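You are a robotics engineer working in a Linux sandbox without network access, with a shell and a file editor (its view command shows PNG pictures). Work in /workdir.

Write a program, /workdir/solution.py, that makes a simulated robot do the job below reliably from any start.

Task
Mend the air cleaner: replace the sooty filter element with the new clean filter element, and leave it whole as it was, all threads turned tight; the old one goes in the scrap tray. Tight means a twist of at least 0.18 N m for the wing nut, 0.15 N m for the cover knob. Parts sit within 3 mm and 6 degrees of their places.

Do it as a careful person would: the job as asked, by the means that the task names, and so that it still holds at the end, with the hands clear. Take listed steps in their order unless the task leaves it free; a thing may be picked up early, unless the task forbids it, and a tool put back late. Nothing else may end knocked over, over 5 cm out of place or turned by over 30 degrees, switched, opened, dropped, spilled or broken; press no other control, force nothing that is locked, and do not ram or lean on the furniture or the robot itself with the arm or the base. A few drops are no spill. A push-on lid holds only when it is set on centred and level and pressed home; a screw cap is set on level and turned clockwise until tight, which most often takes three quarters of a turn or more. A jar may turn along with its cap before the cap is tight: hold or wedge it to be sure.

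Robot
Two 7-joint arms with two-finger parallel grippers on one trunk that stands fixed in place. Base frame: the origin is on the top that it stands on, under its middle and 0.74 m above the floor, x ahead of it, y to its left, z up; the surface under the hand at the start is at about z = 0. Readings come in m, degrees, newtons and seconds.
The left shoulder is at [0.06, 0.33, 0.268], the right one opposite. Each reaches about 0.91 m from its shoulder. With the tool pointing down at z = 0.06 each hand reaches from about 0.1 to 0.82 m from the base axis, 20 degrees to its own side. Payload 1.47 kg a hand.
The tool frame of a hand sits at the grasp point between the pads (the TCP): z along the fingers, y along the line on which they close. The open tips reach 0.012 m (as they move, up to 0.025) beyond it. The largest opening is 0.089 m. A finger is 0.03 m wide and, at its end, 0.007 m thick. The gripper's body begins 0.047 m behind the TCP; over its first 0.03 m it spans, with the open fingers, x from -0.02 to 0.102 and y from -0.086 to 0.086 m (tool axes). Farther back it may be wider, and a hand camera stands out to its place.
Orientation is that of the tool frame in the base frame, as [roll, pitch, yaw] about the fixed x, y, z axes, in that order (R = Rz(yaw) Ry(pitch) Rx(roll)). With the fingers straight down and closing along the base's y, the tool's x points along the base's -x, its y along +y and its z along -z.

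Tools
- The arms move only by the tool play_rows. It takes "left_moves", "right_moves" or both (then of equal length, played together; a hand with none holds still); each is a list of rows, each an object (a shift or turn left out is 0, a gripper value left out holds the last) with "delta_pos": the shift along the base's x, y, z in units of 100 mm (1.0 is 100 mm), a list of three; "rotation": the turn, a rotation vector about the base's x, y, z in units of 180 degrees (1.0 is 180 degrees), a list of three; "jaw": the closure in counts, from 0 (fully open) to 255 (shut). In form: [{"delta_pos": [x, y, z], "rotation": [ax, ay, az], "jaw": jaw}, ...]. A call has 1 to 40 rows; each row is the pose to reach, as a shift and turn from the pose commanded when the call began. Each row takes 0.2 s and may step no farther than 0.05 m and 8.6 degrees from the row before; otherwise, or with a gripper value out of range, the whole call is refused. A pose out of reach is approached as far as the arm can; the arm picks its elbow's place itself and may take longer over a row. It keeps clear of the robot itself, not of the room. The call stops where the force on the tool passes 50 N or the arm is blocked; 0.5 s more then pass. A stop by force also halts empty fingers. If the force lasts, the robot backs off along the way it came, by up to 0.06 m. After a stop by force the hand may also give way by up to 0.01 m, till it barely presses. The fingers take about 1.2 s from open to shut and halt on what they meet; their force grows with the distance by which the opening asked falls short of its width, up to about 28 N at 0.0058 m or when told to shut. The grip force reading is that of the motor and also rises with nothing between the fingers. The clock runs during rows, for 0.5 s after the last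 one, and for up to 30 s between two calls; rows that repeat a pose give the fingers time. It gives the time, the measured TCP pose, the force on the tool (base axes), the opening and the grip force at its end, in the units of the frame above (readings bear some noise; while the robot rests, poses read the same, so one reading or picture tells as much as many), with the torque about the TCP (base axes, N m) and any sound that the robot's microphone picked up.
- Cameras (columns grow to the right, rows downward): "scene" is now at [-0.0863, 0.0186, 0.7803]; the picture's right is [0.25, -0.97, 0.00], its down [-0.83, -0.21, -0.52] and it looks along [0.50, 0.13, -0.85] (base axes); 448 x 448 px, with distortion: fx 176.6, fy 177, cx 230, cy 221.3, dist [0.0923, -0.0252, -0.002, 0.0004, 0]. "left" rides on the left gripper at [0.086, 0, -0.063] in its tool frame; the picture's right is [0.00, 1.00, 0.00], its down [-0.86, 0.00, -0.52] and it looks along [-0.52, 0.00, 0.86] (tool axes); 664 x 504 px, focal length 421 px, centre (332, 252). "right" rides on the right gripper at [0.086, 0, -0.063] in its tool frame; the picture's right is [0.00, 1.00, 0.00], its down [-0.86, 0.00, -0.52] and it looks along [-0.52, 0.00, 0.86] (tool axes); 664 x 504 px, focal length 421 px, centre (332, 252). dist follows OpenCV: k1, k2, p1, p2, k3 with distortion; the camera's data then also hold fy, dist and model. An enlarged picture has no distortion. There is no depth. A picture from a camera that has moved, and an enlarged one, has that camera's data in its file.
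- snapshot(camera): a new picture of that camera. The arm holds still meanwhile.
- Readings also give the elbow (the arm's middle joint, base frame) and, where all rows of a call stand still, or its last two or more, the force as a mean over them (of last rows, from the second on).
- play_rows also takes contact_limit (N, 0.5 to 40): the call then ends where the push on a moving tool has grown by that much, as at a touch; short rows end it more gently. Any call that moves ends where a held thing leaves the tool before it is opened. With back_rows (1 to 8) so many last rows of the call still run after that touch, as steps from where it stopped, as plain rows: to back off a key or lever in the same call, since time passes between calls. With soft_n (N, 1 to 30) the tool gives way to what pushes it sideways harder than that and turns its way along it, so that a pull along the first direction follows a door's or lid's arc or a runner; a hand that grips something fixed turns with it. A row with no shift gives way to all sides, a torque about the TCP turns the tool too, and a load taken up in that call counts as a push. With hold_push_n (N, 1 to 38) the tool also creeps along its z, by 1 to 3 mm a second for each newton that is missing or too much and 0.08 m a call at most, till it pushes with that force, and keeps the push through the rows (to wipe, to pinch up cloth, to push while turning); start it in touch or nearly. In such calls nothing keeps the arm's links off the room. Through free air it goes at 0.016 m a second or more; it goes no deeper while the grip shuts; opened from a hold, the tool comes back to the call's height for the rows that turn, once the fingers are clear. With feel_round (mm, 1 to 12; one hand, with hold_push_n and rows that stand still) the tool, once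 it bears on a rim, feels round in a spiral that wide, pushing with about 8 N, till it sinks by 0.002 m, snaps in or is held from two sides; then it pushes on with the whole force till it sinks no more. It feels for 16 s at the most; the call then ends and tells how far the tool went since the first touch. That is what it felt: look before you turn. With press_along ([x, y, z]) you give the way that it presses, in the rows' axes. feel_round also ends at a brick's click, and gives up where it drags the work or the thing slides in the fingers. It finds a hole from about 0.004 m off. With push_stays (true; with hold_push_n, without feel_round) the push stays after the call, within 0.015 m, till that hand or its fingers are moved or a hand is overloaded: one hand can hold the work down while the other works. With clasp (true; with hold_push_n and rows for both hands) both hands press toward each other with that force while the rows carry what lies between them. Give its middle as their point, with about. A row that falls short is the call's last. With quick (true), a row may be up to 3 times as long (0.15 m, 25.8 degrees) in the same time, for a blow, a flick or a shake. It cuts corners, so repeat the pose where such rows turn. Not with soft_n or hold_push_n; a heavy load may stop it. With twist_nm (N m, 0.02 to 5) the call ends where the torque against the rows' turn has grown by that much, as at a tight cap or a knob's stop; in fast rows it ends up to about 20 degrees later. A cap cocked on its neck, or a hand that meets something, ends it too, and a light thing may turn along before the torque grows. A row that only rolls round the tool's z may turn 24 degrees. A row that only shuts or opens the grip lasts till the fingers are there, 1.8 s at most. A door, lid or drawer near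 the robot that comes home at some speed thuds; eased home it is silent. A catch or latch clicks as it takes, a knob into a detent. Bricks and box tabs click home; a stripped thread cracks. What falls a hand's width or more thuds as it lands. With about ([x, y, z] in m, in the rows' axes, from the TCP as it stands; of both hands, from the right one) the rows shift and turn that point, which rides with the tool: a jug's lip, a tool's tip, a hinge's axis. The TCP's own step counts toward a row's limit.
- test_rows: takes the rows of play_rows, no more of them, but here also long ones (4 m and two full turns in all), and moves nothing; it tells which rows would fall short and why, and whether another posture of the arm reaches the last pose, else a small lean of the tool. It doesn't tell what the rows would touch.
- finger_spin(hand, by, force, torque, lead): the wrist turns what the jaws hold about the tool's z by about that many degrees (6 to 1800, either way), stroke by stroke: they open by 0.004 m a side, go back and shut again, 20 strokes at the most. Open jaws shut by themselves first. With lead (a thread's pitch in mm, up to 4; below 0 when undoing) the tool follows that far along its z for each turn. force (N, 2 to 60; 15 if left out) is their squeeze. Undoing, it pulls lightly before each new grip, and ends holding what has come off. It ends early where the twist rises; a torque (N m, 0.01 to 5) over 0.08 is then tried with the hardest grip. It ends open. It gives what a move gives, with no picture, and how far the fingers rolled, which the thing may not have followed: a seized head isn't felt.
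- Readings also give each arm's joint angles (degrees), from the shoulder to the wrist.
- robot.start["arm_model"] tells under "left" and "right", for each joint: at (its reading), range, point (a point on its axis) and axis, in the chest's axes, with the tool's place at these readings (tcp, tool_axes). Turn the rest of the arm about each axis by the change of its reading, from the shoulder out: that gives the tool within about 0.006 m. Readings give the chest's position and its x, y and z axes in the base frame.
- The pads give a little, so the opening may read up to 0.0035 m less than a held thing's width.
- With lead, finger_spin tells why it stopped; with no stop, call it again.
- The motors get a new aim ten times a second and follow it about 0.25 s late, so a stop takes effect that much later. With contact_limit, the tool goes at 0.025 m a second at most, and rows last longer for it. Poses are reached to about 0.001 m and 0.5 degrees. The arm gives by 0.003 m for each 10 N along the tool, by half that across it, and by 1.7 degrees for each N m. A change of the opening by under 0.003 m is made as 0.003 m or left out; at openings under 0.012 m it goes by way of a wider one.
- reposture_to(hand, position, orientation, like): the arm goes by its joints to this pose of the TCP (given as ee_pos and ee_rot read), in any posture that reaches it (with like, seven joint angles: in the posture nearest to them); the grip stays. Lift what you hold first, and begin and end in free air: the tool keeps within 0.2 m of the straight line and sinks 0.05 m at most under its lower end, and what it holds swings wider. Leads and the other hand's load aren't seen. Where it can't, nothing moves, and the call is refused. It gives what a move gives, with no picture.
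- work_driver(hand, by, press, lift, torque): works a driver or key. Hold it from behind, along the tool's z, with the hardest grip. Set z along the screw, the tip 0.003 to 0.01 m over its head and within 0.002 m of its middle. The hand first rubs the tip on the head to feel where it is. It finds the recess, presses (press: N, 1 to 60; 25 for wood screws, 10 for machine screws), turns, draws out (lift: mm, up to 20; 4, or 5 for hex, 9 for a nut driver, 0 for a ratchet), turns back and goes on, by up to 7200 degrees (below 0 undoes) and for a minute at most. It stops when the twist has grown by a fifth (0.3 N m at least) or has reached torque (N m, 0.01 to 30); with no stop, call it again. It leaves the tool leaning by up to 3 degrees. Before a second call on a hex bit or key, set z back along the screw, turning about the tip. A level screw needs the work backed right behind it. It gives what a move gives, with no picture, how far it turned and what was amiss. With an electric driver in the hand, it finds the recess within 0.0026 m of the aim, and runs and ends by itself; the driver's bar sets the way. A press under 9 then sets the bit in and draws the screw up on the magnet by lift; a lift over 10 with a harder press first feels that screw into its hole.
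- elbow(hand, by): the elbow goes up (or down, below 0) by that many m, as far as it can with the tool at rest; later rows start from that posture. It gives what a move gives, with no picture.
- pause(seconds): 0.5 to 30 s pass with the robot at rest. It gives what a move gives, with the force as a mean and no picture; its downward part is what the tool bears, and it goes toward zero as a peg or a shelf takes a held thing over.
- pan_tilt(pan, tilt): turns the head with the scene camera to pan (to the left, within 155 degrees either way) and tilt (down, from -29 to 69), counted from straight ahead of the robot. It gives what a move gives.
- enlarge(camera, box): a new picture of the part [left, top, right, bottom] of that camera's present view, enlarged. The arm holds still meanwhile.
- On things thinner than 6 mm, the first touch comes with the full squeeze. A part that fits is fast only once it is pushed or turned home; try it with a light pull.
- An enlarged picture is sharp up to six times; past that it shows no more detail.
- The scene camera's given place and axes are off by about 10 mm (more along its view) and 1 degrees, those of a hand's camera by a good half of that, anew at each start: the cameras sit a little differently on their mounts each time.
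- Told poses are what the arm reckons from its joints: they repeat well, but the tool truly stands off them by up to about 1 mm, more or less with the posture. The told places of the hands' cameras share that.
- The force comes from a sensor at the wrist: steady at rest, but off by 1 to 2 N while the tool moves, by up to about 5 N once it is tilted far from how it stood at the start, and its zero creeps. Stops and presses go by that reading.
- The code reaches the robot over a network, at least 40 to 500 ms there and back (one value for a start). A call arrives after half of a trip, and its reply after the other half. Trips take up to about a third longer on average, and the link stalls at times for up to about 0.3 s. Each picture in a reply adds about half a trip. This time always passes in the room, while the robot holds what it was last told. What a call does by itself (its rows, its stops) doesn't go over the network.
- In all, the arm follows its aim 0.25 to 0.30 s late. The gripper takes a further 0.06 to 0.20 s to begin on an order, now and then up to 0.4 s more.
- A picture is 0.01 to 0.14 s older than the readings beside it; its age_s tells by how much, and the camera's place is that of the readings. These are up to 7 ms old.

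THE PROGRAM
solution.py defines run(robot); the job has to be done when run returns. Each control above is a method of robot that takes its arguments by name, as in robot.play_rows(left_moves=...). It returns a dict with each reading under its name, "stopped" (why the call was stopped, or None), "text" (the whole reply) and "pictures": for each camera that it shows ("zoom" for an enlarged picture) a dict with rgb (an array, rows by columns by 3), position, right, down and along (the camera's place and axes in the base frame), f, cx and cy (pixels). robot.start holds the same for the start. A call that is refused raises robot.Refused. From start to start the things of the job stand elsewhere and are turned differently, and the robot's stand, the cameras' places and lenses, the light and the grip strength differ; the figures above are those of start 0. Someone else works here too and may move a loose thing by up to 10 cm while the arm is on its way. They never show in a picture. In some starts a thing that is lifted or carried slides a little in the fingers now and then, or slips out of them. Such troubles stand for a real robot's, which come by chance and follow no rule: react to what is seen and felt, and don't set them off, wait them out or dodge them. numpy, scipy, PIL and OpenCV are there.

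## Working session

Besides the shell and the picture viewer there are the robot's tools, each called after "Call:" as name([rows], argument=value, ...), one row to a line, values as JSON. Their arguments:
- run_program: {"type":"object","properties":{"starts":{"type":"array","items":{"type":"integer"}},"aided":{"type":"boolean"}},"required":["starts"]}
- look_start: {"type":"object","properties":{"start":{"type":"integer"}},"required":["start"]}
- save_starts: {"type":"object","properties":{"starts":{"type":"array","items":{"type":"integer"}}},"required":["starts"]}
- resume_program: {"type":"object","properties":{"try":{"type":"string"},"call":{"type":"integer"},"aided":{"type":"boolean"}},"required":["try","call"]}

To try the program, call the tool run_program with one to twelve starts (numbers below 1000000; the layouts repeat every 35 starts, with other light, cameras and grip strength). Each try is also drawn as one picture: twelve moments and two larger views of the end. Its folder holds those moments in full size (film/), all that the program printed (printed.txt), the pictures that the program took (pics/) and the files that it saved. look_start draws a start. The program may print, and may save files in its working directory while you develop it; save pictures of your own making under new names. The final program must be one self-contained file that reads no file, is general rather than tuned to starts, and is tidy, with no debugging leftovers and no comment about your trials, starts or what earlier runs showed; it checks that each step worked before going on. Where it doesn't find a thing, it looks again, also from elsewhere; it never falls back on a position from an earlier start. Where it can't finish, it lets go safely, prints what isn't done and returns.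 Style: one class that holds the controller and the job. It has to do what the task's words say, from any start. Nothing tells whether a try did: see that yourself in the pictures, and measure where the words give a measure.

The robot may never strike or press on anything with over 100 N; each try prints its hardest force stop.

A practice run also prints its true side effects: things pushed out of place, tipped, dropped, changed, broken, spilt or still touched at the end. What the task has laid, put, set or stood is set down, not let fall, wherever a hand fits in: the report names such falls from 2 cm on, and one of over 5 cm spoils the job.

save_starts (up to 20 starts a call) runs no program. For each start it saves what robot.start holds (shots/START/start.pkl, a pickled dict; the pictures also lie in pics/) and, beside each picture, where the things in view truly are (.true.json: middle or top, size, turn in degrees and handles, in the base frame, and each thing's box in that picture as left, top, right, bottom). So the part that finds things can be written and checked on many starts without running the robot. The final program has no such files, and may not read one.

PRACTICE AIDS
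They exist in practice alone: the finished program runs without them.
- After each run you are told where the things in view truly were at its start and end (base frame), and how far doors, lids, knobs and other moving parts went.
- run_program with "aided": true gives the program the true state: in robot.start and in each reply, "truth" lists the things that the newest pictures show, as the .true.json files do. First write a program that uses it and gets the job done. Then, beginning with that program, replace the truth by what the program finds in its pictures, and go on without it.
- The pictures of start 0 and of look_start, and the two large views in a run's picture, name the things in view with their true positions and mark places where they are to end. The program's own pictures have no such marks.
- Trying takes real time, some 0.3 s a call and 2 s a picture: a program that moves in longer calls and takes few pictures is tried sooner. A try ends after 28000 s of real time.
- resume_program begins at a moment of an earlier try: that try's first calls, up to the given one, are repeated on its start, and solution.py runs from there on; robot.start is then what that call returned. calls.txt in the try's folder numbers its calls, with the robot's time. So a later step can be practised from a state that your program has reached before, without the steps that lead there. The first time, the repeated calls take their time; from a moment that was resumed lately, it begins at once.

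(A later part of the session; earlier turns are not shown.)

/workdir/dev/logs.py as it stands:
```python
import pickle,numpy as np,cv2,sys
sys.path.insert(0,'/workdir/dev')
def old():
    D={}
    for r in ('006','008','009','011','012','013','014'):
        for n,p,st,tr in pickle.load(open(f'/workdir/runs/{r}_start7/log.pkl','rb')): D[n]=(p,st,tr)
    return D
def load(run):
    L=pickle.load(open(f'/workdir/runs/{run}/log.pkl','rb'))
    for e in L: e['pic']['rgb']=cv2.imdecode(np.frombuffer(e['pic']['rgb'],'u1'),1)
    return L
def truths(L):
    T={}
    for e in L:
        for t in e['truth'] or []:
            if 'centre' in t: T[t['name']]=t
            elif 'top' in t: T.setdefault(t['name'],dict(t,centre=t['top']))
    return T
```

```bash
cd /workdir; cat src/40_survey.py; cat dev/d_log.py dev/d_flip.py dev/d_drop.py dev/d_full.py
```

```text
    # ------------------------------------------------------------------ survey

    def mirrored(self, hand, stations):
        return np.array([self.plumb(x, SIDE[hand] * y, z, SIDE[hand] * yaw) for x, y, z, yaw in stations])

    def resting(self, hand):
        return hand in self.rests and np.abs(self.posture(hand) - self.rests[hand]).max() < 0.02

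    def rest(self, hand):
        """Park an arm at its own side."""
        if not self.resting(hand) and self.swing_to(hand, self.mirrored(hand, RESTS), RESTING):
            self.rests[hand] = self.posture(hand)

    def glance_back(self, hand):
        """Turn the wrist alone till the camera looks at the table between the arms."""
        station, posture = self.station(hand), self.posture(hand)
        yaw = np.degrees(np.arctan2(station[1] / 2, station[0] - 0.1))
        posture[6] = self.wrap(posture[6] - np.radians(yaw - station[3]), 2 * np.pi)
        self.reposture(hand, self.plumb(*station[:3], yaw), posture)
        return self.look(hand)

    def outlooks(self, stations):
        """Look at the table from these stations with each hand in turn."""
        views = []
        for hand in SIDE:
            self.rest(self.other(hand))
            for station in self.mirrored(hand, stations):
                if self.swing_to(hand, [station]):
                    views.append(self.look(hand))
        return views

    def take_stock(self, views, names):
        """Search the views anew for these things; tell whether all of them were found."""
        self.things.clear()
        for name in names:
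            facing = self.things.get("cleaner") if name == "leaflet" else None
            pose, score = self.search(name, views, facing=facing)
            if score > PARTS[name]["score"]:
                self.things[name] = pose
        return len(self.things) == len(names)

    def survey(self):
        """Find what stands on the table. The arms swing only once the tall things are known."""
        views = [self.view_of(hand, self.robot.start["pictures"][hand]) for hand in SIDE]
        views += [self.glance_back(hand) for hand in SIDE]
        self.take_stock(views, ("cleaner", "leaflet"))
        for hand in sorted(SIDE, key=lambda hand: -SIDE[hand] * self.station(hand)[1]):
            self.rest(hand)
            views.append(self.look(hand))
        for stations in OUTLOOKS:
            views += self.outlooks(stations)
            if self.take_stock(views, ("cleaner", "leaflet", "tray", "new element")):
                break
        for name in ("cleaner", "tray", "new element"):
            if name not in self.things:
                raise RuntimeError(f"the {name} was not found")
        self.bare = self.bare_table(views)
        self.outline_table()

    def look_from_above(self, hand, pose, height, earlier, aside=0.0):
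        """A clear view of a place, if the hand can get one, from another side than the earlier ones."""
        options, prices, room = [], [], self.room()
        for yaw, back, rise in itertools.product(range(0, 360, 30), (0.03, 0.12), (0, 0.08)):
            x, y, _ = pose[:3, 3] + self.apply(self.frame(yaw=yaw), (back, aside, 0))
            apart = [abs(self.wrap(yaw - self.yaw_of(view["tool"]))) for view in earlier]
            options.append([self.plumb(x, y, height + rise, yaw)])
            sight = np.linspace(self.apply(self.tool_frame(options[-1][0]), self.lenses[hand]), pose[:3, 3], 20)
            screened = np.min([self.box_distance(sight[:17], box) for box in room], axis=0) < 0.012
            prices.append(30 * (back + rise) + 0.15 * (120 - min([120, *apart])) + 3 * screened.sum())
        return [] if self.approach(hand, options, prices=prices) is None else [self.look(hand)]

    # ------------------------------------------------------------------ calibration

    def mounted(self):
        """The parts on the cleaner with their poses."""
        return [(name, self.things["cleaner"] @ pose) for name, pose in self.stack.items()]

    def calibrate(self, hand):
        """Learn how a camera truly sits on its hand, from views of the cleaner from three sides
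        and from two right over it, half a turn apart."""
        self.set_jaws(hand, OPEN)
        views = []
        for height, aside in ((0.32, 0.07), (0.32, -0.07), (0.24, 0.0)):
            views += self.look_from_above(hand, self.things["cleaner"], height, views, aside)
        for reach in (COARSE, FINE):
            self.sightings[hand] = []
            if self.refine_mount(hand, views, reach) < 2:
                raise RuntimeError(f"the {hand} camera gets no clear views of the cleaner")
        over = [self.plumb(*self.things["cleaner"][:2, 3], 0.24, yaw) for yaw in range(0, 360, 15)]
        if self.approach(hand, [(station, station + HALF_TURN) for station in over]) is not None:
            views = [self.look(hand)]
            self.roll(hand, 180)
            self.refine_mount(hand, [*views, self.look(hand)])

    def refine_mount(self, hand, views, reach=FINE):
        """Add what these views show of the cleaner to the camera's sightings, and tell their count."""
        group = [("cleaner", np.eye(4))]
        group += [(name, pose) for name, pose in self.stack.items() if name == "cover" and reach == COARSE]
        for view in views:
            pose, merit = self.measure([view], group, self.things["cleaner"], reach, self.mounted())
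            if merit > SURE:
                points, normals = self.shown_edges(view, self.free_range(view, ("cleaner",)),
                                                   group, pose, self.mounted(), 250)
                camera = {key: view[key] for key in ("told", "focal", "middle", "dist", "rays")}
                self.sightings[hand].append((camera, points, normals,
                                             self.project(view, self.apply(pose, points))))
        if len(self.sightings[hand]) > 1:
            self.fit_mount(hand)
        return len(self.sightings[hand])

    def fit_mount(self, hand):
        """The camera's mount and the cleaner's pose that explain all sightings best."""
        cleaner = self.things["cleaner"]
        spread = np.array([0.008, 0.008, 0.008, 0.7, 0.7, 0.7, 0.03, 0.03, 20])

        def unpack(numbers):
            x, y, yaw = numbers[6:] * spread[6:]
            return self.frame(*numbers[:6] * spread[:6]), cleaner @ self.frame(x, y, 0, yaw)

        def errors(numbers):
            mount, pose = unpack(numbers)
            misses = [(self.project(camera, self.apply(pose, points), camera["told"] @ mount) - pixels)
                      * normals for camera, points, normals, pixels in self.sightings[hand]]
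            return np.append(np.concatenate(misses).sum(axis=1), numbers)

        numbers = least_squares(errors, np.ones(9) / 2, diff_step=0.02).x
        self.mounts[hand], self.things["cleaner"] = unpack(numbers)

    def take_turn(self, hand):
        """Give one arm the room, and have its camera calibrated."""
        self.rest(self.other(hand))
        if self.resting(hand):
            self.swing_to(hand, self.mirrored(hand, STANDBY))
        if hand not in self.mounts:
            self.calibrate(hand)

    # ------------------------------------------------------------------ room on the table

    @staticmethod
    def grid():
        return [np.arange(WORK_AREA[k], WORK_AREA[k + 2], CELL) for k in (0, 1)]

    def cells(self):
        return np.stack([*np.meshgrid(*self.grid()), np.zeros_like(self.bare)], axis=-1)

    def bare_table(self, views):
        """How surely the views show bare wood in each cell; 0.4 where they show nothing."""
        return self.layer(views, [self.free_range(view) for view in views], "wood", *self.grid(), 0)

    def outline_table(self):
        """Take the table's top to be the hull of the bare wood that joins the cleaner or the tray.
        A part is easily lost near its edge and behind the leaflet, where the next bench begins."""
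        bare = cv2.erode((self.bare > 0.6).astype(np.uint8), np.ones((3, 3), np.uint8))
        labels = cv2.connectedComponents(bare)[1]
        near = (self.distances(self.things["cleaner"]) < 0.17) | (self.distances(self.things["tray"]) < 0.12)
        own = np.isin(labels, labels[near]) * bare
        if not own.any():
            raise RuntimeError("no bare table was found round the cleaner")
        hull = cv2.convexHull(cv2.findNonZero(own))
        top = cv2.fillConvexPoly(own, hull, 1)
        self.brink = self.ramp(CELL * cv2.distanceTransform(top, cv2.DIST_L2, 5), 0.15, 0) ** 2
        if "leaflet" in self.things:
            leaflet, cells = self.things["leaflet"], self.cells()
            behind = self.box_distance(cells, (leaflet @ self.frame(y=0.1), (0.21, 0.13, 1), 0))
            self.brink = np.maximum(self.brink, 0.6 * self.ramp(behind, 0.06, 0))
            yaw = self.yaw_of(leaflet) + self.wrap(cv2.minAreaRect(hull)[2] - self.yaw_of(leaflet), 90)
            table = self.frame(*self.things["cleaner"][:3, 3], yaw)
            edge = self.apply(np.linalg.inv(table), cells[top > 0])[:, 1].max()
            self.things["next bench"] = table @ self.frame(y=edge + 0.16)

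    @staticmethod
    def at(table_map, points):
        """What a map of the table holds under some points."""
        squares = np.round((np.asarray(points)[..., :2] - WORK_AREA[:2]) / CELL).astype(int)
        columns, rows = np.moveaxis(np.clip(squares, 0, np.subtract(table_map.shape[::-1], 1)), -1, 0)
        return table_map[rows, columns]

    def note_table(self, view):
        self.bare = np.clip(self.bare + 1.2 * (self.bare_table([view]) - 0.4), 0, 1)

    def distances(self, pose):
        return np.linalg.norm(self.cells()[..., :2] - pose[:2, 3], axis=-1)

    def shun(self, pose):
        """Set nothing down at this place any more."""
        self.bare[self.distances(pose) < 0.04] = 0

    def leeway(self, name):
        """For each cell, how much room would be left round a part that is set down there."""
        cells = self.cells()
        bare = cv2.medianBlur(self.bare.astype(np.float32), 3) > 0.6
        room = CELL * (cv2.distanceTransform(bare.astype(np.uint8), cv2.DIST_L2, 5) - 0.5)
        for other, pose in self.things.items():
            length, breadth, _ = PARTS[other]["size"]
            spare = 0.035 if other == "new element" else 0.01
            room = np.minimum(room, self.box_distance(cells, (pose, (length / 2, breadth / 2, 1), spare)))
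        return room - PARTS[name]["size"][0] / 2

    def spots(self, hands, name):
        """Free places for a part within easy reach of these hands, with their prices, best first."""
        cells, leeway = self.cells(), self.leeway(name)
        prices = 12 * self.distances(self.things["cleaner"]) + 5 * self.brink
        prices += 150 * np.maximum(0, 0.045 - leeway)
        prices[leeway < 0.012] = np.inf
        for hand in hands:
            reach = np.linalg.norm(cells[..., :2] - self.arms[hand]["points"][1, :2], axis=-1)
            prices += 60 * np.maximum(0, np.abs(reach - 0.42) - 0.15)
            prices[np.abs(reach - 0.42) > 0.23] = np.inf
        spots = []
        while len(spots) < 24 and np.isfinite(prices.min()):
            best = np.unravel_index(prices.argmin(), prices.shape)
            spots.append((cells[best], prices[best]))
            prices[np.linalg.norm(cells - cells[best], axis=-1) < 0.055] = np.inf
        return spots

import sys,pickle,time
np.set_printoptions(precision=4,suppress=True,linewidth=200)
TRUE={'cleaner':'filter cover','leaflet':'air cleaner leaflet','tray':'scrap tray','new element':'clean filter element','old element':'sooty filter element','sleeve':'foam sleeve','plate':'filter plate','nut':'wing nut','cover':'filter cover','knob':'cover knob'}
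T0=time.time()
class Dev(AirCleanerJob):
    ncall=0; truth={}; fresh={}; nview=0
    def say(self,*a): print('[%d %.0f %.0f]'%(self.ncall,self.state['time'],time.time()-T0),*a)
    def call(self,control,**a):
        t=time.time()
        try: rep=super().call(control,**a)
        except self.robot.Refused as e:
            self.say('   REFUSED',control,e); raise
        except self.Slipped:
            self.ncall+=1; self.say('SLIPPED in',control); raise
        self.ncall+=1
        if rep.get('truth'):
            self.fresh={t['name']:t for t in rep['truth'] if 'centre' in t}; self.truth.update(self.fresh)
        if control=='snapshot':
            p=dict(rep['pictures'][a['camera']]); p['rgb']=cv2.imencode('.jpg',p['rgb'],[cv2.IMWRITE_JPEG_QUALITY,98,cv2.IMWRITE_JPEG_SAMPLING_FACTOR,cv2.IMWRITE_JPEG_SAMPLING_FACTOR_444])[1].tobytes()
            self.nview+=1
            with open('log.pkl','ab') as f: pickle.dump(dict(n=self.ncall,hand=a['camera'],pic=p,state={k:v for k,v in self.state.items() if k not in('pictures','arm_model')},truth=rep.get('truth'),mem=self.memory()),f)
            self.say('   look',self.nview-1,a['camera'],self.station(a['camera']))
        elif control=='test_rows': self.say('   test',rep['text'][:200])
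        elif control!='pause':
            h=a.get('hand') or ('left' if 'left_moves' in a else 'right')
            extra=[l for l in rep['text'].split('\n') if not l.startswith(('left_','right_','time','chest','head')) and 'joints allow' not in l and l.strip()]
            self.say('  ',control[:4],h[0],len(a.get(h+'_moves',())),{k:v for k,v in a.items() if k not in('hand','left_moves','right_moves','position','orientation','like')} or '',np.array([*self.state[h+'_ee_pos'],self.state[h+'_ee_rot'][2]]),'w',self.width(h),self.state[h+'_grip_force'],'F',self.force(h),'Tz',self.state[h+'_ft_torque'][2],'q',np.round(self.state[h+'_joint angles']).astype(int),(' | '.join(extra))[:260])
        return rep
    def memory(self): return {k:getattr(self,k) for k in('lenses','mounts','wood','bare','brink','things','stack','loads','spans','grasps','rests','aim','hand') if hasattr(self,k)}
    def off(self,name,pose):
        t=self.fresh.get(TRUE[name]) or self.truth.get(TRUE[name])
        if not t: return ''
        c=self.apply(pose,(0,0,t['size'][2]/2))
        return 'err %s %s%s'%(np.round([*(c[:2]-t['centre'][:2])*1000,(pose[2,3]-t['foot_top_z'][0])*1000*(name!='cleaner'),self.wrap(self.yaw_of(pose)-t['yaw'],PARTS[name]['period'])],1),'tilt %s'%t['tilt'] if t['tilt'] else '','' if TRUE[name] in self.fresh else '(old)')
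    def search(self,name,views,*a,**k):
        t=time.time(); pose,sc=super().search(name,views,*a,**k); self.say('search',name,len(views),self.numbers_of(pose)[:4],'%.2f'%sc,self.off(name,pose),'%.1fs'%(time.time()-t)); return pose,sc
    def measure(self,views,group,pose,reach,*a,**k):
        t=time.time(); p,m=super().measure(views,group,pose,reach,*a,**k); d=self.numbers_of(np.linalg.inv(pose)@p)
        self.say('measure',group[0][0],'shift',np.round([*d[:3]*1000,*d[3:]],1),'merit %.2f'%m,self.off(group[0][0],p@group[0][1]),'%.1fs'%(time.time()-t)); return p,m
    def approach(self,hand,options,*a,**k):
        t=time.time(); r=super().approach(hand,options,*a,**k); self.say('approach',hand,len(options),'->',r,'%.1fs'%(time.time()-t)); return r
    def tr(self,name):
        t=self.fresh.get(TRUE[name]); return t and 'TRUE %s yaw %s tilt %s'%(t['centre'],t['yaw'],t['tilt'])
    def make_out(self,name,views,place):
        p,m=super().make_out(name,views,place); self.say('MADE OUT',name,self.apply(p,(0,0,PARTS[name]['size'][2]/2)),'yaw %.0f tilt %.0f merit %.2f'%(self.yaw_of(p),self.tilt_of(p),m),self.tr(name)); return p,m
    def line_up(self,hand,name,leans):
        p,g=super().line_up(hand,name,leans)
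        self.say('LINE UP',hand,name,None if p is None else (p[2].round(3),'span %.4f price %.1f after %.0f'%(g.span,g.price,self.tilt_of(self.rightest(name,g.pose,g.span))))); return p,g
    def take(self,hand,name,leans):
        r=super().take(hand,name,leans); self.say('TAKE',hand,name,r); return r
    def set_down(self,hand,pose):
        self.say('SET DOWN',self.loads[hand][0],'tilt %.0f'%self.tilt_of(pose),self.station_for(hand,pose).round(3)); r=super().set_down(hand,pose); self.say('SET DOWN ->',r); return r
    def fit(self,hand):
        n=self.loads[hand][0]; r=super().fit(hand); self.say('FIT',n,r); return r
    def scrap(self,hand):
        r=super().scrap(hand); self.say('SCRAP',r); return r
    def drag(self,name):
        self.say('DRAG',name); super().drag(name)
    def find(self,hand,name):
        self.say('FIND',name); super().find(hand,name); self.say('FOUND',name,'stack' if name in self.stack else '',self.numbers_of(self.place_of(name)).round(3))

import os
class Flipper(Dev):
    """Practice only: turns parts upside down, to exercise the righting."""
    invert=False; pricing=False
    def fallen(self,pose): return self.invert or super().fallen(pose)
    def rightest(self,name,grip,span):
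        if not self.invert: return super().rightest(name,grip,span)
        tilts, headings = np.radians(np.mgrid[0:181:6, 0:360:15]).reshape(2, -1)
        axes = np.stack([np.cos(headings), np.sin(headings), 0 * headings], axis=1)
        turns = Rotation.from_rotvec(axes * tilts[:, None]).as_matrix()
        room = self.headroom(name, grip, span, -turns[:, 2])
        pose = np.eye(4)
        pose[:3, :3] = turns[np.argmin(-tilts - room + 1e3 * np.maximum(0, -0.003 - room))]
        if self.pricing: return pose@FLIP
        cloud = self.apply(pose, self.shape(name)[2])
        return self.frame(*-cloud[:, :2].mean(axis=0), -cloud[:, 2].min()) @ pose
    def pinches(self,name,pose):
        self.pricing=True
        try: return super().pinches(name,pose)
        finally: self.pricing=False
    def flip(self,name,hand):
        self.invert=True; self.say('FLIPPING',name); sb=Counter()
        for _ in range(4):
            if self.tilt_of(self.things[name])>155: break
            way=self.choose_taker(name,hand,sb)
            if not way: break
            self.take_turn(way[0])
            try:
                if self.take(way[0],name,way[1]):
                    for _ in range(3):
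                        if self.set_aside(way[0]): break
                else: sb[way]+=1
            except self.Slipped: self.find_slipped(self.holder())
            if self.holder(): break
        self.invert=False
        self.say('FLIPPED',name,name in self.things and self.tilt_of(self.things[name]))
        super().transfer(name,hand)
        self.say('RIGHTED',name)
    def transfer(self,name,hand,deliver=None):
        super().transfer(name,hand,deliver)
        for each in (name,'new element'):
            if each in self.flips:
                self.flips.remove(each); self.flip(each,hand)
        if not self.flips: raise self.Over
def run(robot):
    sys.stdout=open('out.txt','w',buffering=1)
    j=Flipper(robot); m=re.search(r'start(\d+)',os.getcwd()); print(os.getcwd())
    PLAN={0:('knob','plate'),1:('knob','nut'),4:('plate','cover'),6:('knob','new element'),7:('plate','nut'),9:('plate','knob'),10:('sleeve','plate'),14:('knob','cover'),15:('knob','plate'),19:('knob','new element'),22:('plate','cover'),23:('nut','plate')}
    j.flips=set(PLAN[int(m[1])] if m else list(PLAN.values())[int(robot.start['pictures']['left']['rgb'].sum())%12])
    try: j.mend(); print('DONE')
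    except j.Over: print('DONE')
    except RuntimeError as e: print('GAVE UP',e); j.give_up(e)
    except Exception:
        import traceback; traceback.print_exc(file=sys.stdout)

class Dropper(Dev):
    """Practice only: lets go of loads on the way, to exercise the recovery."""
    left=None; drops=0; chance=0.4
    def call(self,control,**a):
        h=self.holder(); rows=h and a.get(h+'_moves')
        if not h: self.left=None
        if control=='play_rows' and rows and not any('jaw' in r for r in rows):
            if self.left is None:
                r=self.dice; name=self.loads[h][0]
                p=self.chance*(0.3 if name in self.dropped else 1)
                self.left=(r.uniform(0.02,0.14) if r.uniform()<0.6 else r.uniform(0.14,0.45)) if r.uniform()<p else 1e9
            run=np.cumsum(np.linalg.norm(np.diff([[0,0,0]]+[r['delta_pos'] for r in rows],axis=0),axis=1))/10
            if run[-1]>self.left and 'contact_limit' not in a:
                k=int(np.searchsorted(run,self.left)); rows=[dict(r) for r in rows[:k+4]]
                for r in rows[k:]: r['jaw']=int(255*(1-(self.spans[h]+0.007)/OPEN))
                rows+=rows[-1:]*2
                self.dropped.add(self.loads[h][0]); self.left=None
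                super().call(control,**{h+'_moves':rows[:40]}); self.say('DROPPED',self.loads[h][0],self.tool(h)[:3,3]); raise self.Slipped
            self.left-=run[-1]
        return super().call(control,**a)
def run(robot):
    sys.stdout=open('out.txt','w',buffering=1)
    j=Dropper(robot); j.dropped=set(); j.dice=np.random.default_rng(int(abs(robot.start['right_ee_pos'][0])*1e4+robot.start['pictures']['left']['rgb'].sum()))
    try: j.mend(); print('DONE')
    except RuntimeError as e: print('GAVE UP',e); j.give_up(e)
    except Exception:
        import traceback; traceback.print_exc(file=sys.stdout)
def run(robot):
    sys.stdout=open('out.txt','w',buffering=1)
    j=Dev(robot)
    try: j.mend(); print('DONE')
    except RuntimeError as e: print('GAVE UP',e); j.give_up(e)
    except Exception:
        import traceback; traceback.print_exc(file=sys.stdout)
```

```bash
cd /workdir; cat dev/show.py; grep -n "leant" runs/039_start*/out.txt | cut -c1-420; python3 dev/show.py 039_22 150 172 | cut -c1-300
```

```text
#!/usr/bin/env python3
"""show.py RUN FROM TO [q] [pattern]"""
import sys,re,glob
run=glob.glob('/workdir/runs/%s*/out.txt'%sys.argv[1]) if '_' not in sys.argv[1] else ['/workdir/runs/%s/out.txt'%sys.argv[1].replace('_','_start')]
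a,b=int(sys.argv[2]),int(sys.argv[3]); opts=sys.argv[4:]; pat=[o for o in opts if o!='q']
for l in open(run[0]):
    m=re.match(r'\[(\d+) ',l)
    if m and not a<=int(m[1])<=b: continue
    if 'q' not in opts: l=re.sub(r' q \[[^]]*\]','',l)
    if pat and m and not re.search(pat[0],l): continue
    l=re.sub(r' +',' ',l).replace('[ ','[').replace(' ]',']').replace("contact_limit","cl").replace("(right hand)","").replace("(left hand)","").replace('approached as far as the arm can','').replace('the force on the tool changed by as much as was asked','TOUCH').replace('the torque grew by the amount asked','TWIST')
    l=re.sub(r'; the commanded pose is now the measured one[^|]*','',l)
    print(l.rstrip()[:250])
runs/039_start22/out.txt:193:[165 354 620]    play r 8 {'contact_limit': 4} [ 0.5072 -0.2248  0.0771 93.9   ] w 0.0712 27.8 F [ 0.9 -0.8  0.2] Tz -0.15 q [-109  -74  113   82   18   98  -79] the right upper arm leant on something, up to 28 N
runs/039_start22/out.txt:194:[166 356 623]    play r 6 {'contact_limit': 3} [ 0.5076 -0.2233  0.0682 93.9   ] w 0.0712 27.9 F [ 0.6 -0.2  2.4] Tz -0.17 q [-109  -74  114   82   19   97  -78] the right upper arm leant on something, up to 42 N | hardest press of base, trunk or arm so far: 42 N
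runs/039_start22/out.txt:195:[167 357 626]    play r 1  [ 0.5083 -0.2252  0.0679 93.7   ] w 0.0876 0.0 F [ 1.3 -0.6  1.1] Tz -0.17 q [-109  -74  114   82   18   97  -78] the right upper arm leant on something, up to 48 N | hardest press of base, trunk or arm so far: 48 N
runs/039_start22/out.txt:196:[168 359 629]    play r 5  [ 0.5217 -0.2324  0.1225 94.2   ] w 0.0876 0.0 F [ 0.8 -0.6  0.8] Tz -0.13 q [-111  -72  111   79   15  101  -82] the right upper arm leant on something, up to 48 N | hardest press of base, trunk or arm so far: 48 N
runs/039_start6/out.txt:195:[173 359 590]    play l 5  [ 0.0065 -0.1354  0.1942 45.6   ] w 0.0309 27.7 F [-2.9  0.3  0.3] Tz -0.3 q [ 98  52  22  58 -37 130 159] the left forearm leant on something, up to 19 N | stops so far: 2 | stopped in row 3 (left hand): the arm was blocked (arm near the robot's body); the commanded pose is now the measured one
runs/039_start6/out.txt:196:[174 360 593]    play l 40 {'contact_limit': 4} [ 0.0067 -0.1363  0.1924 46.    ] w 0.0309 28.0 F [-3.3  0.3  1.4] Tz -0.33 q [ 98  52  22  58 -37 130 159] the left forearm leant on something, up to 17 N | stops so far: 3 | stopped in row 3 (left hand): the arm was blocked (forearm on the robot's body); the commanded pose is now the measured one
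runs/039_start6/out.txt:197:[175 361 595]    play l 40 {'contact_limit': 4} [ 0.0068 -0.1364  0.1917 46.    ] w 0.0309 27.9 F [-3.3  0.2  1.4] Tz -0.32 q [ 98  52  22  58 -37 130 159] the left forearm leant on something, up to 7 N | stops so far: 4 | stopped in row 2 (left hand): the arm was blocked (forearm on the robot's body); the commanded pose is now the measured one
runs/039_start6/out.txt:198:[176 362 597]    play l 2  [ 0.0069 -0.1366  0.1916 46.    ] w 0.0309 27.7 F [-3.4  0.3  1.3] Tz -0.36 q [ 98  52  22  58 -37 130 159] the left forearm leant on something, up to 9 N | stops so far: 5 | stopped in row 1 (left hand): the arm was blocked (forearm on the robot's body); the commanded pose is now the measured one
runs/039_start6/out.txt:201:[178 368 623]    play l 2  [ 0.0069 -0.1366  0.1913 46.    ] w 0.0309 28.0 F [-3.3  0.3  1.4] Tz -0.34 q [ 98  52  22  59 -37 130 159] the left forearm leant on something, up to 6 N | stops so far: 6 | stopped in row 1 (left hand): the arm was blocked (forearm on the robot's body); the commanded pose is now the measured one
runs/039_start6/out.txt:202:[179 375 655]    play l 6  [ 0.0511 -0.0286  0.3691 60.1   ] w 0.0309 27.9 F [-3.3 -0.4  1. ] Tz -0.35 q [ 90  25  20  72 -25 143 162] the left forearm leant on something, up to 5 N | stops so far: 6
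/workdir/runs/039_start22
[151 322 558] look 19 right [0.5132 -0.2399 0.1377 -179.8 -44.8 0.1]
[151 322 559] measure cover shift [-0.7 -0.1 -0.2 -0.2 0. 0.] merit 0.92 err [-0.4 0.4 -0.2 0.] 1.1s
[151 322 560] LINE UP right cover (array([0.512, -0.241, 0.057, -179.987, -45. , 0.]), 'span 0.0714 price 17.1 after 102')
[152 324 563] play r 1 [0.513 -0.241 0.1367 179.9] w 0.0876 0.0 F [1.2 -0.6 0.] Tz -0.05
[153 326 564] play r 1 [0.5123 -0.2402 0.1021 180.] w 0.0876 0.0 F [1. -0.4 0.6] Tz -0.04
[154 328 567] play r 9 {'cl': 6} [0.5121 -0.2408 0.0563 179.9] w 0.0876 0.0 F [0.8 -0.5 0.2] Tz -0.05
[155 330 570] play r 1 [0.5123 -0.2408 0.0566 179.9] w 0.0712 27.3 F [0.9 -0.7 0.6] Tz -0.07
[156 333 575] play r 9 [0.5118 -0.2407 0.1372 -180.] w 0.0712 27.8 F [0.9 -0.7 -0.7] Tz -0.07
[156 333 575] TAKE right cover True
[157 333 584] test every row is in reach
[158 338 588] play r 4 [0.5069 -0.2563 0.2704 -172.] w 0.0712 27.6 F [1.2 -0.6 -0.7] Tz -0.08
[159 343 597] play r 18 [0.4905 -0.2043 0.2926 97.1] w 0.0712 27.6 F [0.8 -0.4 -0.2] Tz -0.09
[160 344 599] play r 1 [0.4999 -0.2245 0.2786 89.9] w 0.0712 27.3 F [0.3 -0.7 -0.2] Tz -0.05
[160 344 599] approach right 48 -> 6 23.1s
[162 345 603] look 20 right [0.4996 -0.225 0.2787 89.6 56.7 -0.4]
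[162 345 605] measure cover shift [0.9 0.1 0.7 -0.5 0.6 0.] merit 0.79 err [-0.5 0.9 77.1 3.5] tilt 102 2.2s
[162 345 605] SET DOWN cover tilt 102 [0.507 -0.227 0.069 93.722 53.877 26.159]
[163 349 611] play r 4 [0.5069 -0.2275 0.2785 94.] w 0.0712 27.2 F [1. -0.7 -0.2] Tz -0.16
[164 351 616] play r 5 [0.5072 -0.2273 0.104 94.] w 0.0712 27.4 F [1.3 -0.7 0.] Tz -0.19
[165 354 620] play r 8 {'cl': 4} [0.5072 -0.2248 0.0771 93.9] w 0.0712 27.8 F [0.9 -0.8 0.2] Tz -0.15 the right upper arm leant on something, up to 28 N
[166 356 623] play r 6 {'cl': 3} [0.5076 -0.2233 0.0682 93.9] w 0.0712 27.9 F [0.6 -0.2 2.4] Tz -0.17 the right upper arm leant on something, up to 42 N | hardest press of base, trunk or arm so far: 42 N
[167 357 626] play r 1 [0.5083 -0.2252 0.0679 93.7] w 0.0876 0.0 F [1.3 -0.6 1.1] Tz -0.17 the right upper arm leant on something, up to 48 N | hardest press of base, trunk or arm so far: 48 N
[168 359 629] play r 5 [0.5217 -0.2324 0.1225 94.2] w 0.0876 0.0 F [0.8 -0.6 0.8] Tz -0.13 the right upper arm leant on something, up to 48 N | hardest press of base, trunk or arm so far: 48 N
[169 360 630] play r 1 [0.5224 -0.2318 0.1497 94.1] w 0.0876 0.1 F [1.2 -0.8 1.1] Tz -0.18 hardest press of base, trunk or arm so far: 48 N
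[169 360 630] SET DOWN -> True
[169 360 630] FIND cover
[170 360 632] test every row is in reach
[171 362 634] play r 3 [0.5216 -0.2322 0.2603 94.1] w 0.0876 0.1 F [1. -1. 0.7] Tz -0.18 hardest press of base, trunk or arm so far: 48 N
[172 364 636] play r 8 [0.4892 -0.2523 0.2596 89.9] w 0.0876 0.1 F [0.1 -0.4 -0.1] Tz 0.0 hardest press of base, trunk or arm so far: 48 N
[172 364 636] approach right 48 -> 12 6.2s
GAVE UP the plate is not to be found
Not finished: the plate is not to be found. Not put in place: old element, new element, sleeve, plate, nut, cover, knob.
```

```bash
cd /workdir; python3 dev/show.py 039_6 160 182 | cut -c1-330
```

```text
/workdir/runs/039_start6
[161 334 542] look 20 left [0.1307 -0.0692 0.109 0.2 30. -0.4]
[161 334 543] measure knob shift [-0.7 -0. -0.8 -0.2 0. 0.] merit 0.83 err [0.5 0.3 -0.8 0.3] 0.5s
[161 334 544] LINE UP left knob (array([0.13 , -0.07 , 0.029, 0.301, 30. , 0.]), 'span 0.0319 price 19.6 after 90')
[162 337 546] play l 1 [0.1294 -0.0694 0.1087 0.5] w 0.0491 0.1 F [1.4 -1.1 -1.4] Tz -0.08
[163 338 547] play l 1 [0.1305 -0.0696 0.074 0.5] w 0.0491 0.0 F [1.4 -1.2 -1.5] Tz -0.09
[164 340 549] play l 9 {'cl': 6} [0.1298 -0.07 0.0287 0.5] w 0.0491 0.0 F [1.4 -1. -1.4] Tz -0.08
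[165 342 552] play l 1 [0.1299 -0.07 0.0289 0.5] w 0.0309 28.0 F [1.6 -1.1 -0.9] Tz -0.07
[166 344 556] play l 8 [0.1296 -0.0697 0.1089 0.5] w 0.0309 27.9 F [1.4 -0.9 -1.9] Tz -0.08
[166 344 556] TAKE left knob True
[167 344 568] test every row is in reach
[168 350 571] play l 4 [0.1303 -0.0694 0.2363 0.5] w 0.0309 28.5 F [1.5 -1.1 -1.5] Tz -0.09
[169 354 578] play l 14 [0.0052 -0.1354 0.2363 45.5] w 0.0309 27.9 F [-3.6 0.2 1.4] Tz -0.35
[169 354 578] approach left 48 -> 25 21.8s
[171 355 581] look 21 left [0.0051 -0.1357 0.2365 45.4 -60. 0.1]
[171 355 583] measure knob shift [-1. -0. -3.3 -0.3 -8. 0.] merit 0.22 err [2.6 2. 19.8 -27.6] tilt 90 1.1s
[171 355 584] measure knob shift [-1. -0. -3.3 -0.3 -8. 0.] merit 0.22 err [2.6 2. 19.8 -27.6] tilt 90 1.6s
[171 355 584] SET DOWN knob tilt 90 [0.005 -0.135 0.026 45. -60. -0.]
[172 358 588] play l 1 [0.0051 -0.1357 0.2365 45.4] w 0.0309 27.7 F [-3.4 0.4 1.4] Tz -0.35 stops so far: 1 | stopped in row 1 : the arm was blocked (arm near the robot's body)
[173 359 590] play l 5 [0.0065 -0.1354 0.1942 45.6] w 0.0309 27.7 F [-2.9 0.3 0.3] Tz -0.3 the left forearm leant on something, up to 19 N | stops so far: 2 | stopped in row 3 : the arm was blocked (arm near the robot's body)
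[174 360 593] play l 40 {'cl': 4} [0.0067 -0.1363 0.1924 46.] w 0.0309 28.0 F [-3.3 0.3 1.4] Tz -0.33 the left forearm leant on something, up to 17 N | stops so far: 3 | stopped in row 3 : the arm was blocked (forearm on the robot's body)
[175 361 595] play l 40 {'cl': 4} [0.0068 -0.1364 0.1917 46.] w 0.0309 27.9 F [-3.3 0.2 1.4] Tz -0.32 the left forearm leant on something, up to 7 N | stops so far: 4 | stopped in row 2 : the arm was blocked (forearm on the robot's body)
[176 362 597] play l 2 [0.0069 -0.1366 0.1916 46.] w 0.0309 27.7 F [-3.4 0.3 1.3] Tz -0.36 the left forearm leant on something, up to 9 N | stops so far: 5 | stopped in row 1 : the arm was blocked (forearm on the robot's body)
[176 362 597] SET DOWN -> False
[177 362 622] test every row is in reach
[178 368 623] play l 2 [0.0069 -0.1366 0.1913 46.] w 0.0309 28.0 F [-3.3 0.3 1.4] Tz -0.34 the left forearm leant on something, up to 6 N | stops so far: 6 | stopped in row 1 : the arm was blocked (forearm on the robot's body)
[179 375 655] play l 6 [0.0511 -0.0286 0.3691 60.1] w 0.0309 27.9 F [-3.3 -0.4 1.] Tz -0.35 the left forearm leant on something, up to 5 N | stops so far: 6
[180 377 660] play l 9 [-0.0274 -0.1576 0.3766 57.] w 0.0309 27.9 F [-0.3 0.3 -0.4] Tz 0.0 stops so far: 6
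[181 379 663] play l 2 [0.0069 -0.1364 0.3751 46.1] w 0.0309 27.6 F [-0.4 -0.1 -0.1] Tz 0.0 stops so far: 6
[182 384 675] repo l 0 [0.2749 0.1557 0.3753 -134.4] w 0.0309 27.8 F [3.7 -0.1 -2.9] Tz -0.34 stops so far: 6
DONE
```

```bash
cd /workdir/dev; cat t30.py; sed -n 1,60p plan.py; cat mock.py | head -80
```

```text
"""t30.py RUN name looks... : pose search on logged views"""
import sys,pickle,time; sys.path[:0]=['/workdir','/workdir/dev']
import solution as S,numpy as np,cv2
from logs2 import load2
from sheet import sheet
np.set_printoptions(precision=4,suppress=True,linewidth=200)
TRUE={'cleaner':'filter cover','leaflet':'air cleaner leaflet','tray':'scrap tray','new element':'clean filter element','old element':'sooty filter element','sleeve':'foam sleeve','plate':'filter plate','nut':'wing nut','cover':'filter cover','knob':'cover knob'}
class R: pass
def job(run,L,n):
    s=int(run.split('start')[1]); r=R()
    import glob,os
    f=f'/workdir/shots/{s}/start.pkl'
    r.start=pickle.load(open(f,'rb'))
    j=S.AirCleanerJob(r); j.__dict__.update(L[n]['mem']); j.things=dict(j.things); j.stack=dict(j.stack); return j
def views(j,L,ns):
    V=[]
    for n in ns:
        e=L[n]; j.state.update(e['state']); j.loads=dict(e['mem']['loads']); V.append(j.view_of(e['hand'],e['pic']))
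    return V
def draw(j,v,name,pose,zoom=True):
    im=np.ascontiguousarray(np.clip(v['rgb'],0,255).astype('u1')[...,::-1])
    pts,_=j.shown_edges(v,np.full(v['rays'].shape[:2],9.),[(name,np.eye(4))],pose,[])
    px=j.project(v,j.apply(pose,pts)); c=j.project(v,j.apply(pose,j.shape(name)[2])); m=c.mean(0); h=max(np.ptp(c,axis=0).max()*0.75,40); k=250/h
    A=np.array([[k,0,250-k*m[0]],[0,k,250-k*m[1]]]); im=cv2.warpAffine(im,A,(500,500),flags=cv2.INTER_CUBIC)
    for p in px: cv2.circle(im,tuple(np.round(k*(p-m)+250).astype(int).tolist()),1,(255,0,255),-1)
    return im
if __name__=='__main__':
    run=sys.argv[1].replace('_','_start'); name=sys.argv[2]; ns=list(map(int,sys.argv[3:])); L=load2(run); j=job(run,L,ns[-1])
    j.things.pop(name,None); j.stack.pop(name,None); V=views(j,L,ns)
    t=[t for n in ns for t in (L[n]['truth'] or []) if t['name']==TRUE[name]]; print(t[-1:] )
    x,y=t[-1]['centre'][:2]
    place,sc=j.search(name,V,(x-.2,y-.2,x+.2,y+.2)); print('search',j.numbers_of(place),sc)
    m=j.measure
    def ml(*a):
        t=time.time(); p,q=m(*a); print('  ',j.numbers_of(a[2]).round(3),'tilt %.0f'%j.tilt_of(a[2]),'->',j.apply(p,(0,0,S.PARTS[name]['size'][2]/2)),'tilt %.0f low %.4f merit %.2f %.1fs'%(j.tilt_of(p),j.lowest(name,p),q,time.time()-t)); return p,q
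    j.measure=ml
    t=time.time(); pose,merit=j.make_out(name,V,place); print(j.numbers_of(pose),merit,time.time()-t)
    t=time.time(); G=j.pinches(name,pose) if j.fallen(pose) else []; print(len(G),'%.1fs'%(time.time()-t))
    for g in G[:24:3]: print(j.station_at(pose@g.pose).round(3),'span %.4f price %.1f after %.0f'%(g.span,g.price,j.tilt_of(j.rightest(name,g.pose,g.span))))
    sheet([draw(j,v,name,pose) for v in V],'/workdir/pics/s.png',len(V),500)
import sys,pickle,time,os,glob; sys.path[:0]=['/workdir','/workdir/dev']
import solution as S,mock,numpy as np,cv2
from logs import load
from logs2 import load2
np.set_printoptions(precision=3,suppress=True,linewidth=200)
T=pickle.load(open('/workdir/dev/truth.pkl','rb'))
class M(mock.Mock):
    def pause(s,seconds): s.t+=0.8; return s.reply()
    def test_rows(s,**k): return {'text':''}
    def reply(s):
        r=super().reply()
        for h in s.A: r[h+'_grip_force']=28
        return r
class J(S.AirCleanerJob):
    verbose=False; halved=0; mingap=1; notes=[]
    def survey(self):
        s=self.s; f=f'/workdir/dev/cache/{s}.pkl'
        if not os.path.exists(f):
            runs=sorted(glob.glob(f'/workdir/runs/02[2-9]_start{s}/log.pkl'))
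            L=load2(runs[0].split('/')[3]) if runs else load(T[s]['run']); keep=dict(self.state)
            V=[self.view_of(h,self.robot.start['pictures'][h]) for h in S.SIDE]
            for e in L: self.state.update(e['state']); V.append(self.view_of(e['hand'],e['pic']))
            self.take_stock(V,("cleaner", "leaflet", "tray", "new element")); self.state=keep
            pickle.dump((self.things,self.bare_table(V)),open(f,'wb'))
        self.things,self.bare=pickle.load(open(f,"rb")); self.outline_table(); self.lenses={h:np.array([0.086,0,-0.063]) for h in S.SIDE}
        for n in ('cleaner','new element'):
            t=T[s].get({'cleaner':'filter cover','new element':'clean filter element'}[n]); self.things[n]=self.frame(*t['centre'][:2],0,t['yaw'])
        for hand in sorted(S.SIDE, key=lambda hand: -S.SIDE[hand] * self.station(hand)[1]): self.rest(hand)
    def call(self,c,**a):
        h=self.holder(); p=h and self.tool(h)[:3,3]; r=super().call(c,**a)
        if h and c in('play_rows','reposture_to'):
            q=self.tool(h)[:3,3]; self.tracks.append([p,q]); d=np.linalg.norm(q-p); self.carried+=d; self.exposed+=d*(self.at(self.brink,np.linspace(p,q,10))>0.8).mean()
        return r
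    def look(self,hand): self.aim[hand]=self.tool(hand); return {'tool':self.tool(hand),'held':[],'hand':hand}
    def measure(self,views,group,pose,*a,**k): return pose,0.9
    def note_table(self,v): pass
    def refine_mount(self,hand,V,reach=None):
        if hand not in self.mounts or len(V)==2: self.notes.append('cal %s %s'%(hand[0],[(round(self.yaw_of(v['tool'])),float(round(v['tool'][2,3],2))) for v in V]))
        self.mounts[hand]=np.eye(4); return 3
    def swing(self,hand,station,posture,halvings=3):
        if halvings==2: self.halved+=0.5
        return super().swing(hand,station,posture,halvings)
    def set_jaws(self,hand,w):
        r=super().set_jaws(hand,w)
        if w<self.span+1e-4: self.robot.w[hand]=self.span; self.state[hand+'_width']=r=self.span
        return r
    def take(self,hand,name,leans):
        self.span=S.PARTS[name]['span']; r=super().take(hand,name,leans); self.notes.append(('' if r else '!!')+hand[0]+':'+name[:3]+('/%.0f'%self.station(hand)[4] if len(leans)>1 else '')); return r
    def unscrew(self,hand,name):
        st=self.station(hand)
        for i in range(2): self.roll(hand,180); self.regrip(hand,name,st,-180)
        self.roll(hand,180); self.set_jaws(hand,0); return True
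    def screw_on(self,hand,name,seat):
        st=self.station(hand)
        for i in range(2): self.roll(hand,-180); self.regrip(hand,name,st,180)
        self.roll(hand,-90); self.set_jaws(hand,0); return True
    def lower(self,hand,z,g): self.move_to_height(hand,z); return 0
    def approach(self,hand,options,width=None,ignore=(),prices=0.0):
        k=super().approach(hand,options,width,ignore,prices)
        if k is None: self.notes.append('NONE')
import sys,numpy as np,pickle
sys.path.insert(0,'/workdir/dev')
from kin0 import *
class Mock:
    class Refused(Exception): pass
    def __init__(s,i):
        s.start=pickle.load(open(f'/workdir/shots/{i}/start.pkl','rb')); st=s.start
        s.A={h:Arm(st['arm_model'][h],np.array(st['chest position'])) for h in('left','right')}
        s.q={h:np.radians(st[h+'_joint angles']) for h in s.A}; s.w={h:0.0888 for h in s.A}; s.t=0; s.rng=np.random.default_rng(i); s.nrep=0
    def reply(s):
        r={'time':s.t,'stopped':None,'text':''}
        for h in s.A:
            p,R,_,_=s.A[h].fk(s.q[h]); r[h+'_ee_pos']=list(p); r[h+'_ee_rot']=list(Rot.from_matrix(R).as_euler('xyz',degrees=True))
            r[h+'_joint angles']=np.degrees(s.q[h]).round(1).tolist(); r[h+'_width']=s.w[h]; r[h+'_wrist_force']=[0,0,0]
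        return r
    def play_rows(s,left_moves=None,right_moves=None,**k):
        h='left' if left_moves else 'right'; p0,R0,_,_=s.A[h].fk(s.q[h]); lp=np.zeros(3); lr=np.zeros(3)
        for r in left_moves or right_moves:
            d=np.array(r['delta_pos'])/10; rv=np.array(r['rotation'])*np.pi
            assert np.linalg.norm(d-lp)<0.0501 and np.degrees((Rot.from_rotvec(rv)*Rot.from_rotvec(lr).inv()).magnitude())<24.1,(d-lp,rv,lr); lp=d; lr=rv
            s.q[h]=s.A[h].follow(s.q[h],p0+d,Rot.from_rotvec(rv).as_matrix()@R0,n=2); s.t+=0.2
            if 'jaw' in r: s.w[h]=0.0888*(1-r['jaw']/255)
        s.t+=0.8; return s.reply()
    def reposture_to(s,hand,position,orientation,like):
        s.t+=2.5; s.nrep+=1
        s.q[hand]=s.A[hand].follow(np.radians(like)+s.rng.normal(0,0.06,7),np.array(position),Rot.from_euler('xyz',orientation,degrees=True).as_matrix(),n=4); return s.reply()
    def snapshot(s,camera): return {'pictures':{camera:{'rgb':np.zeros((2,2,3),'u1')}}}
```

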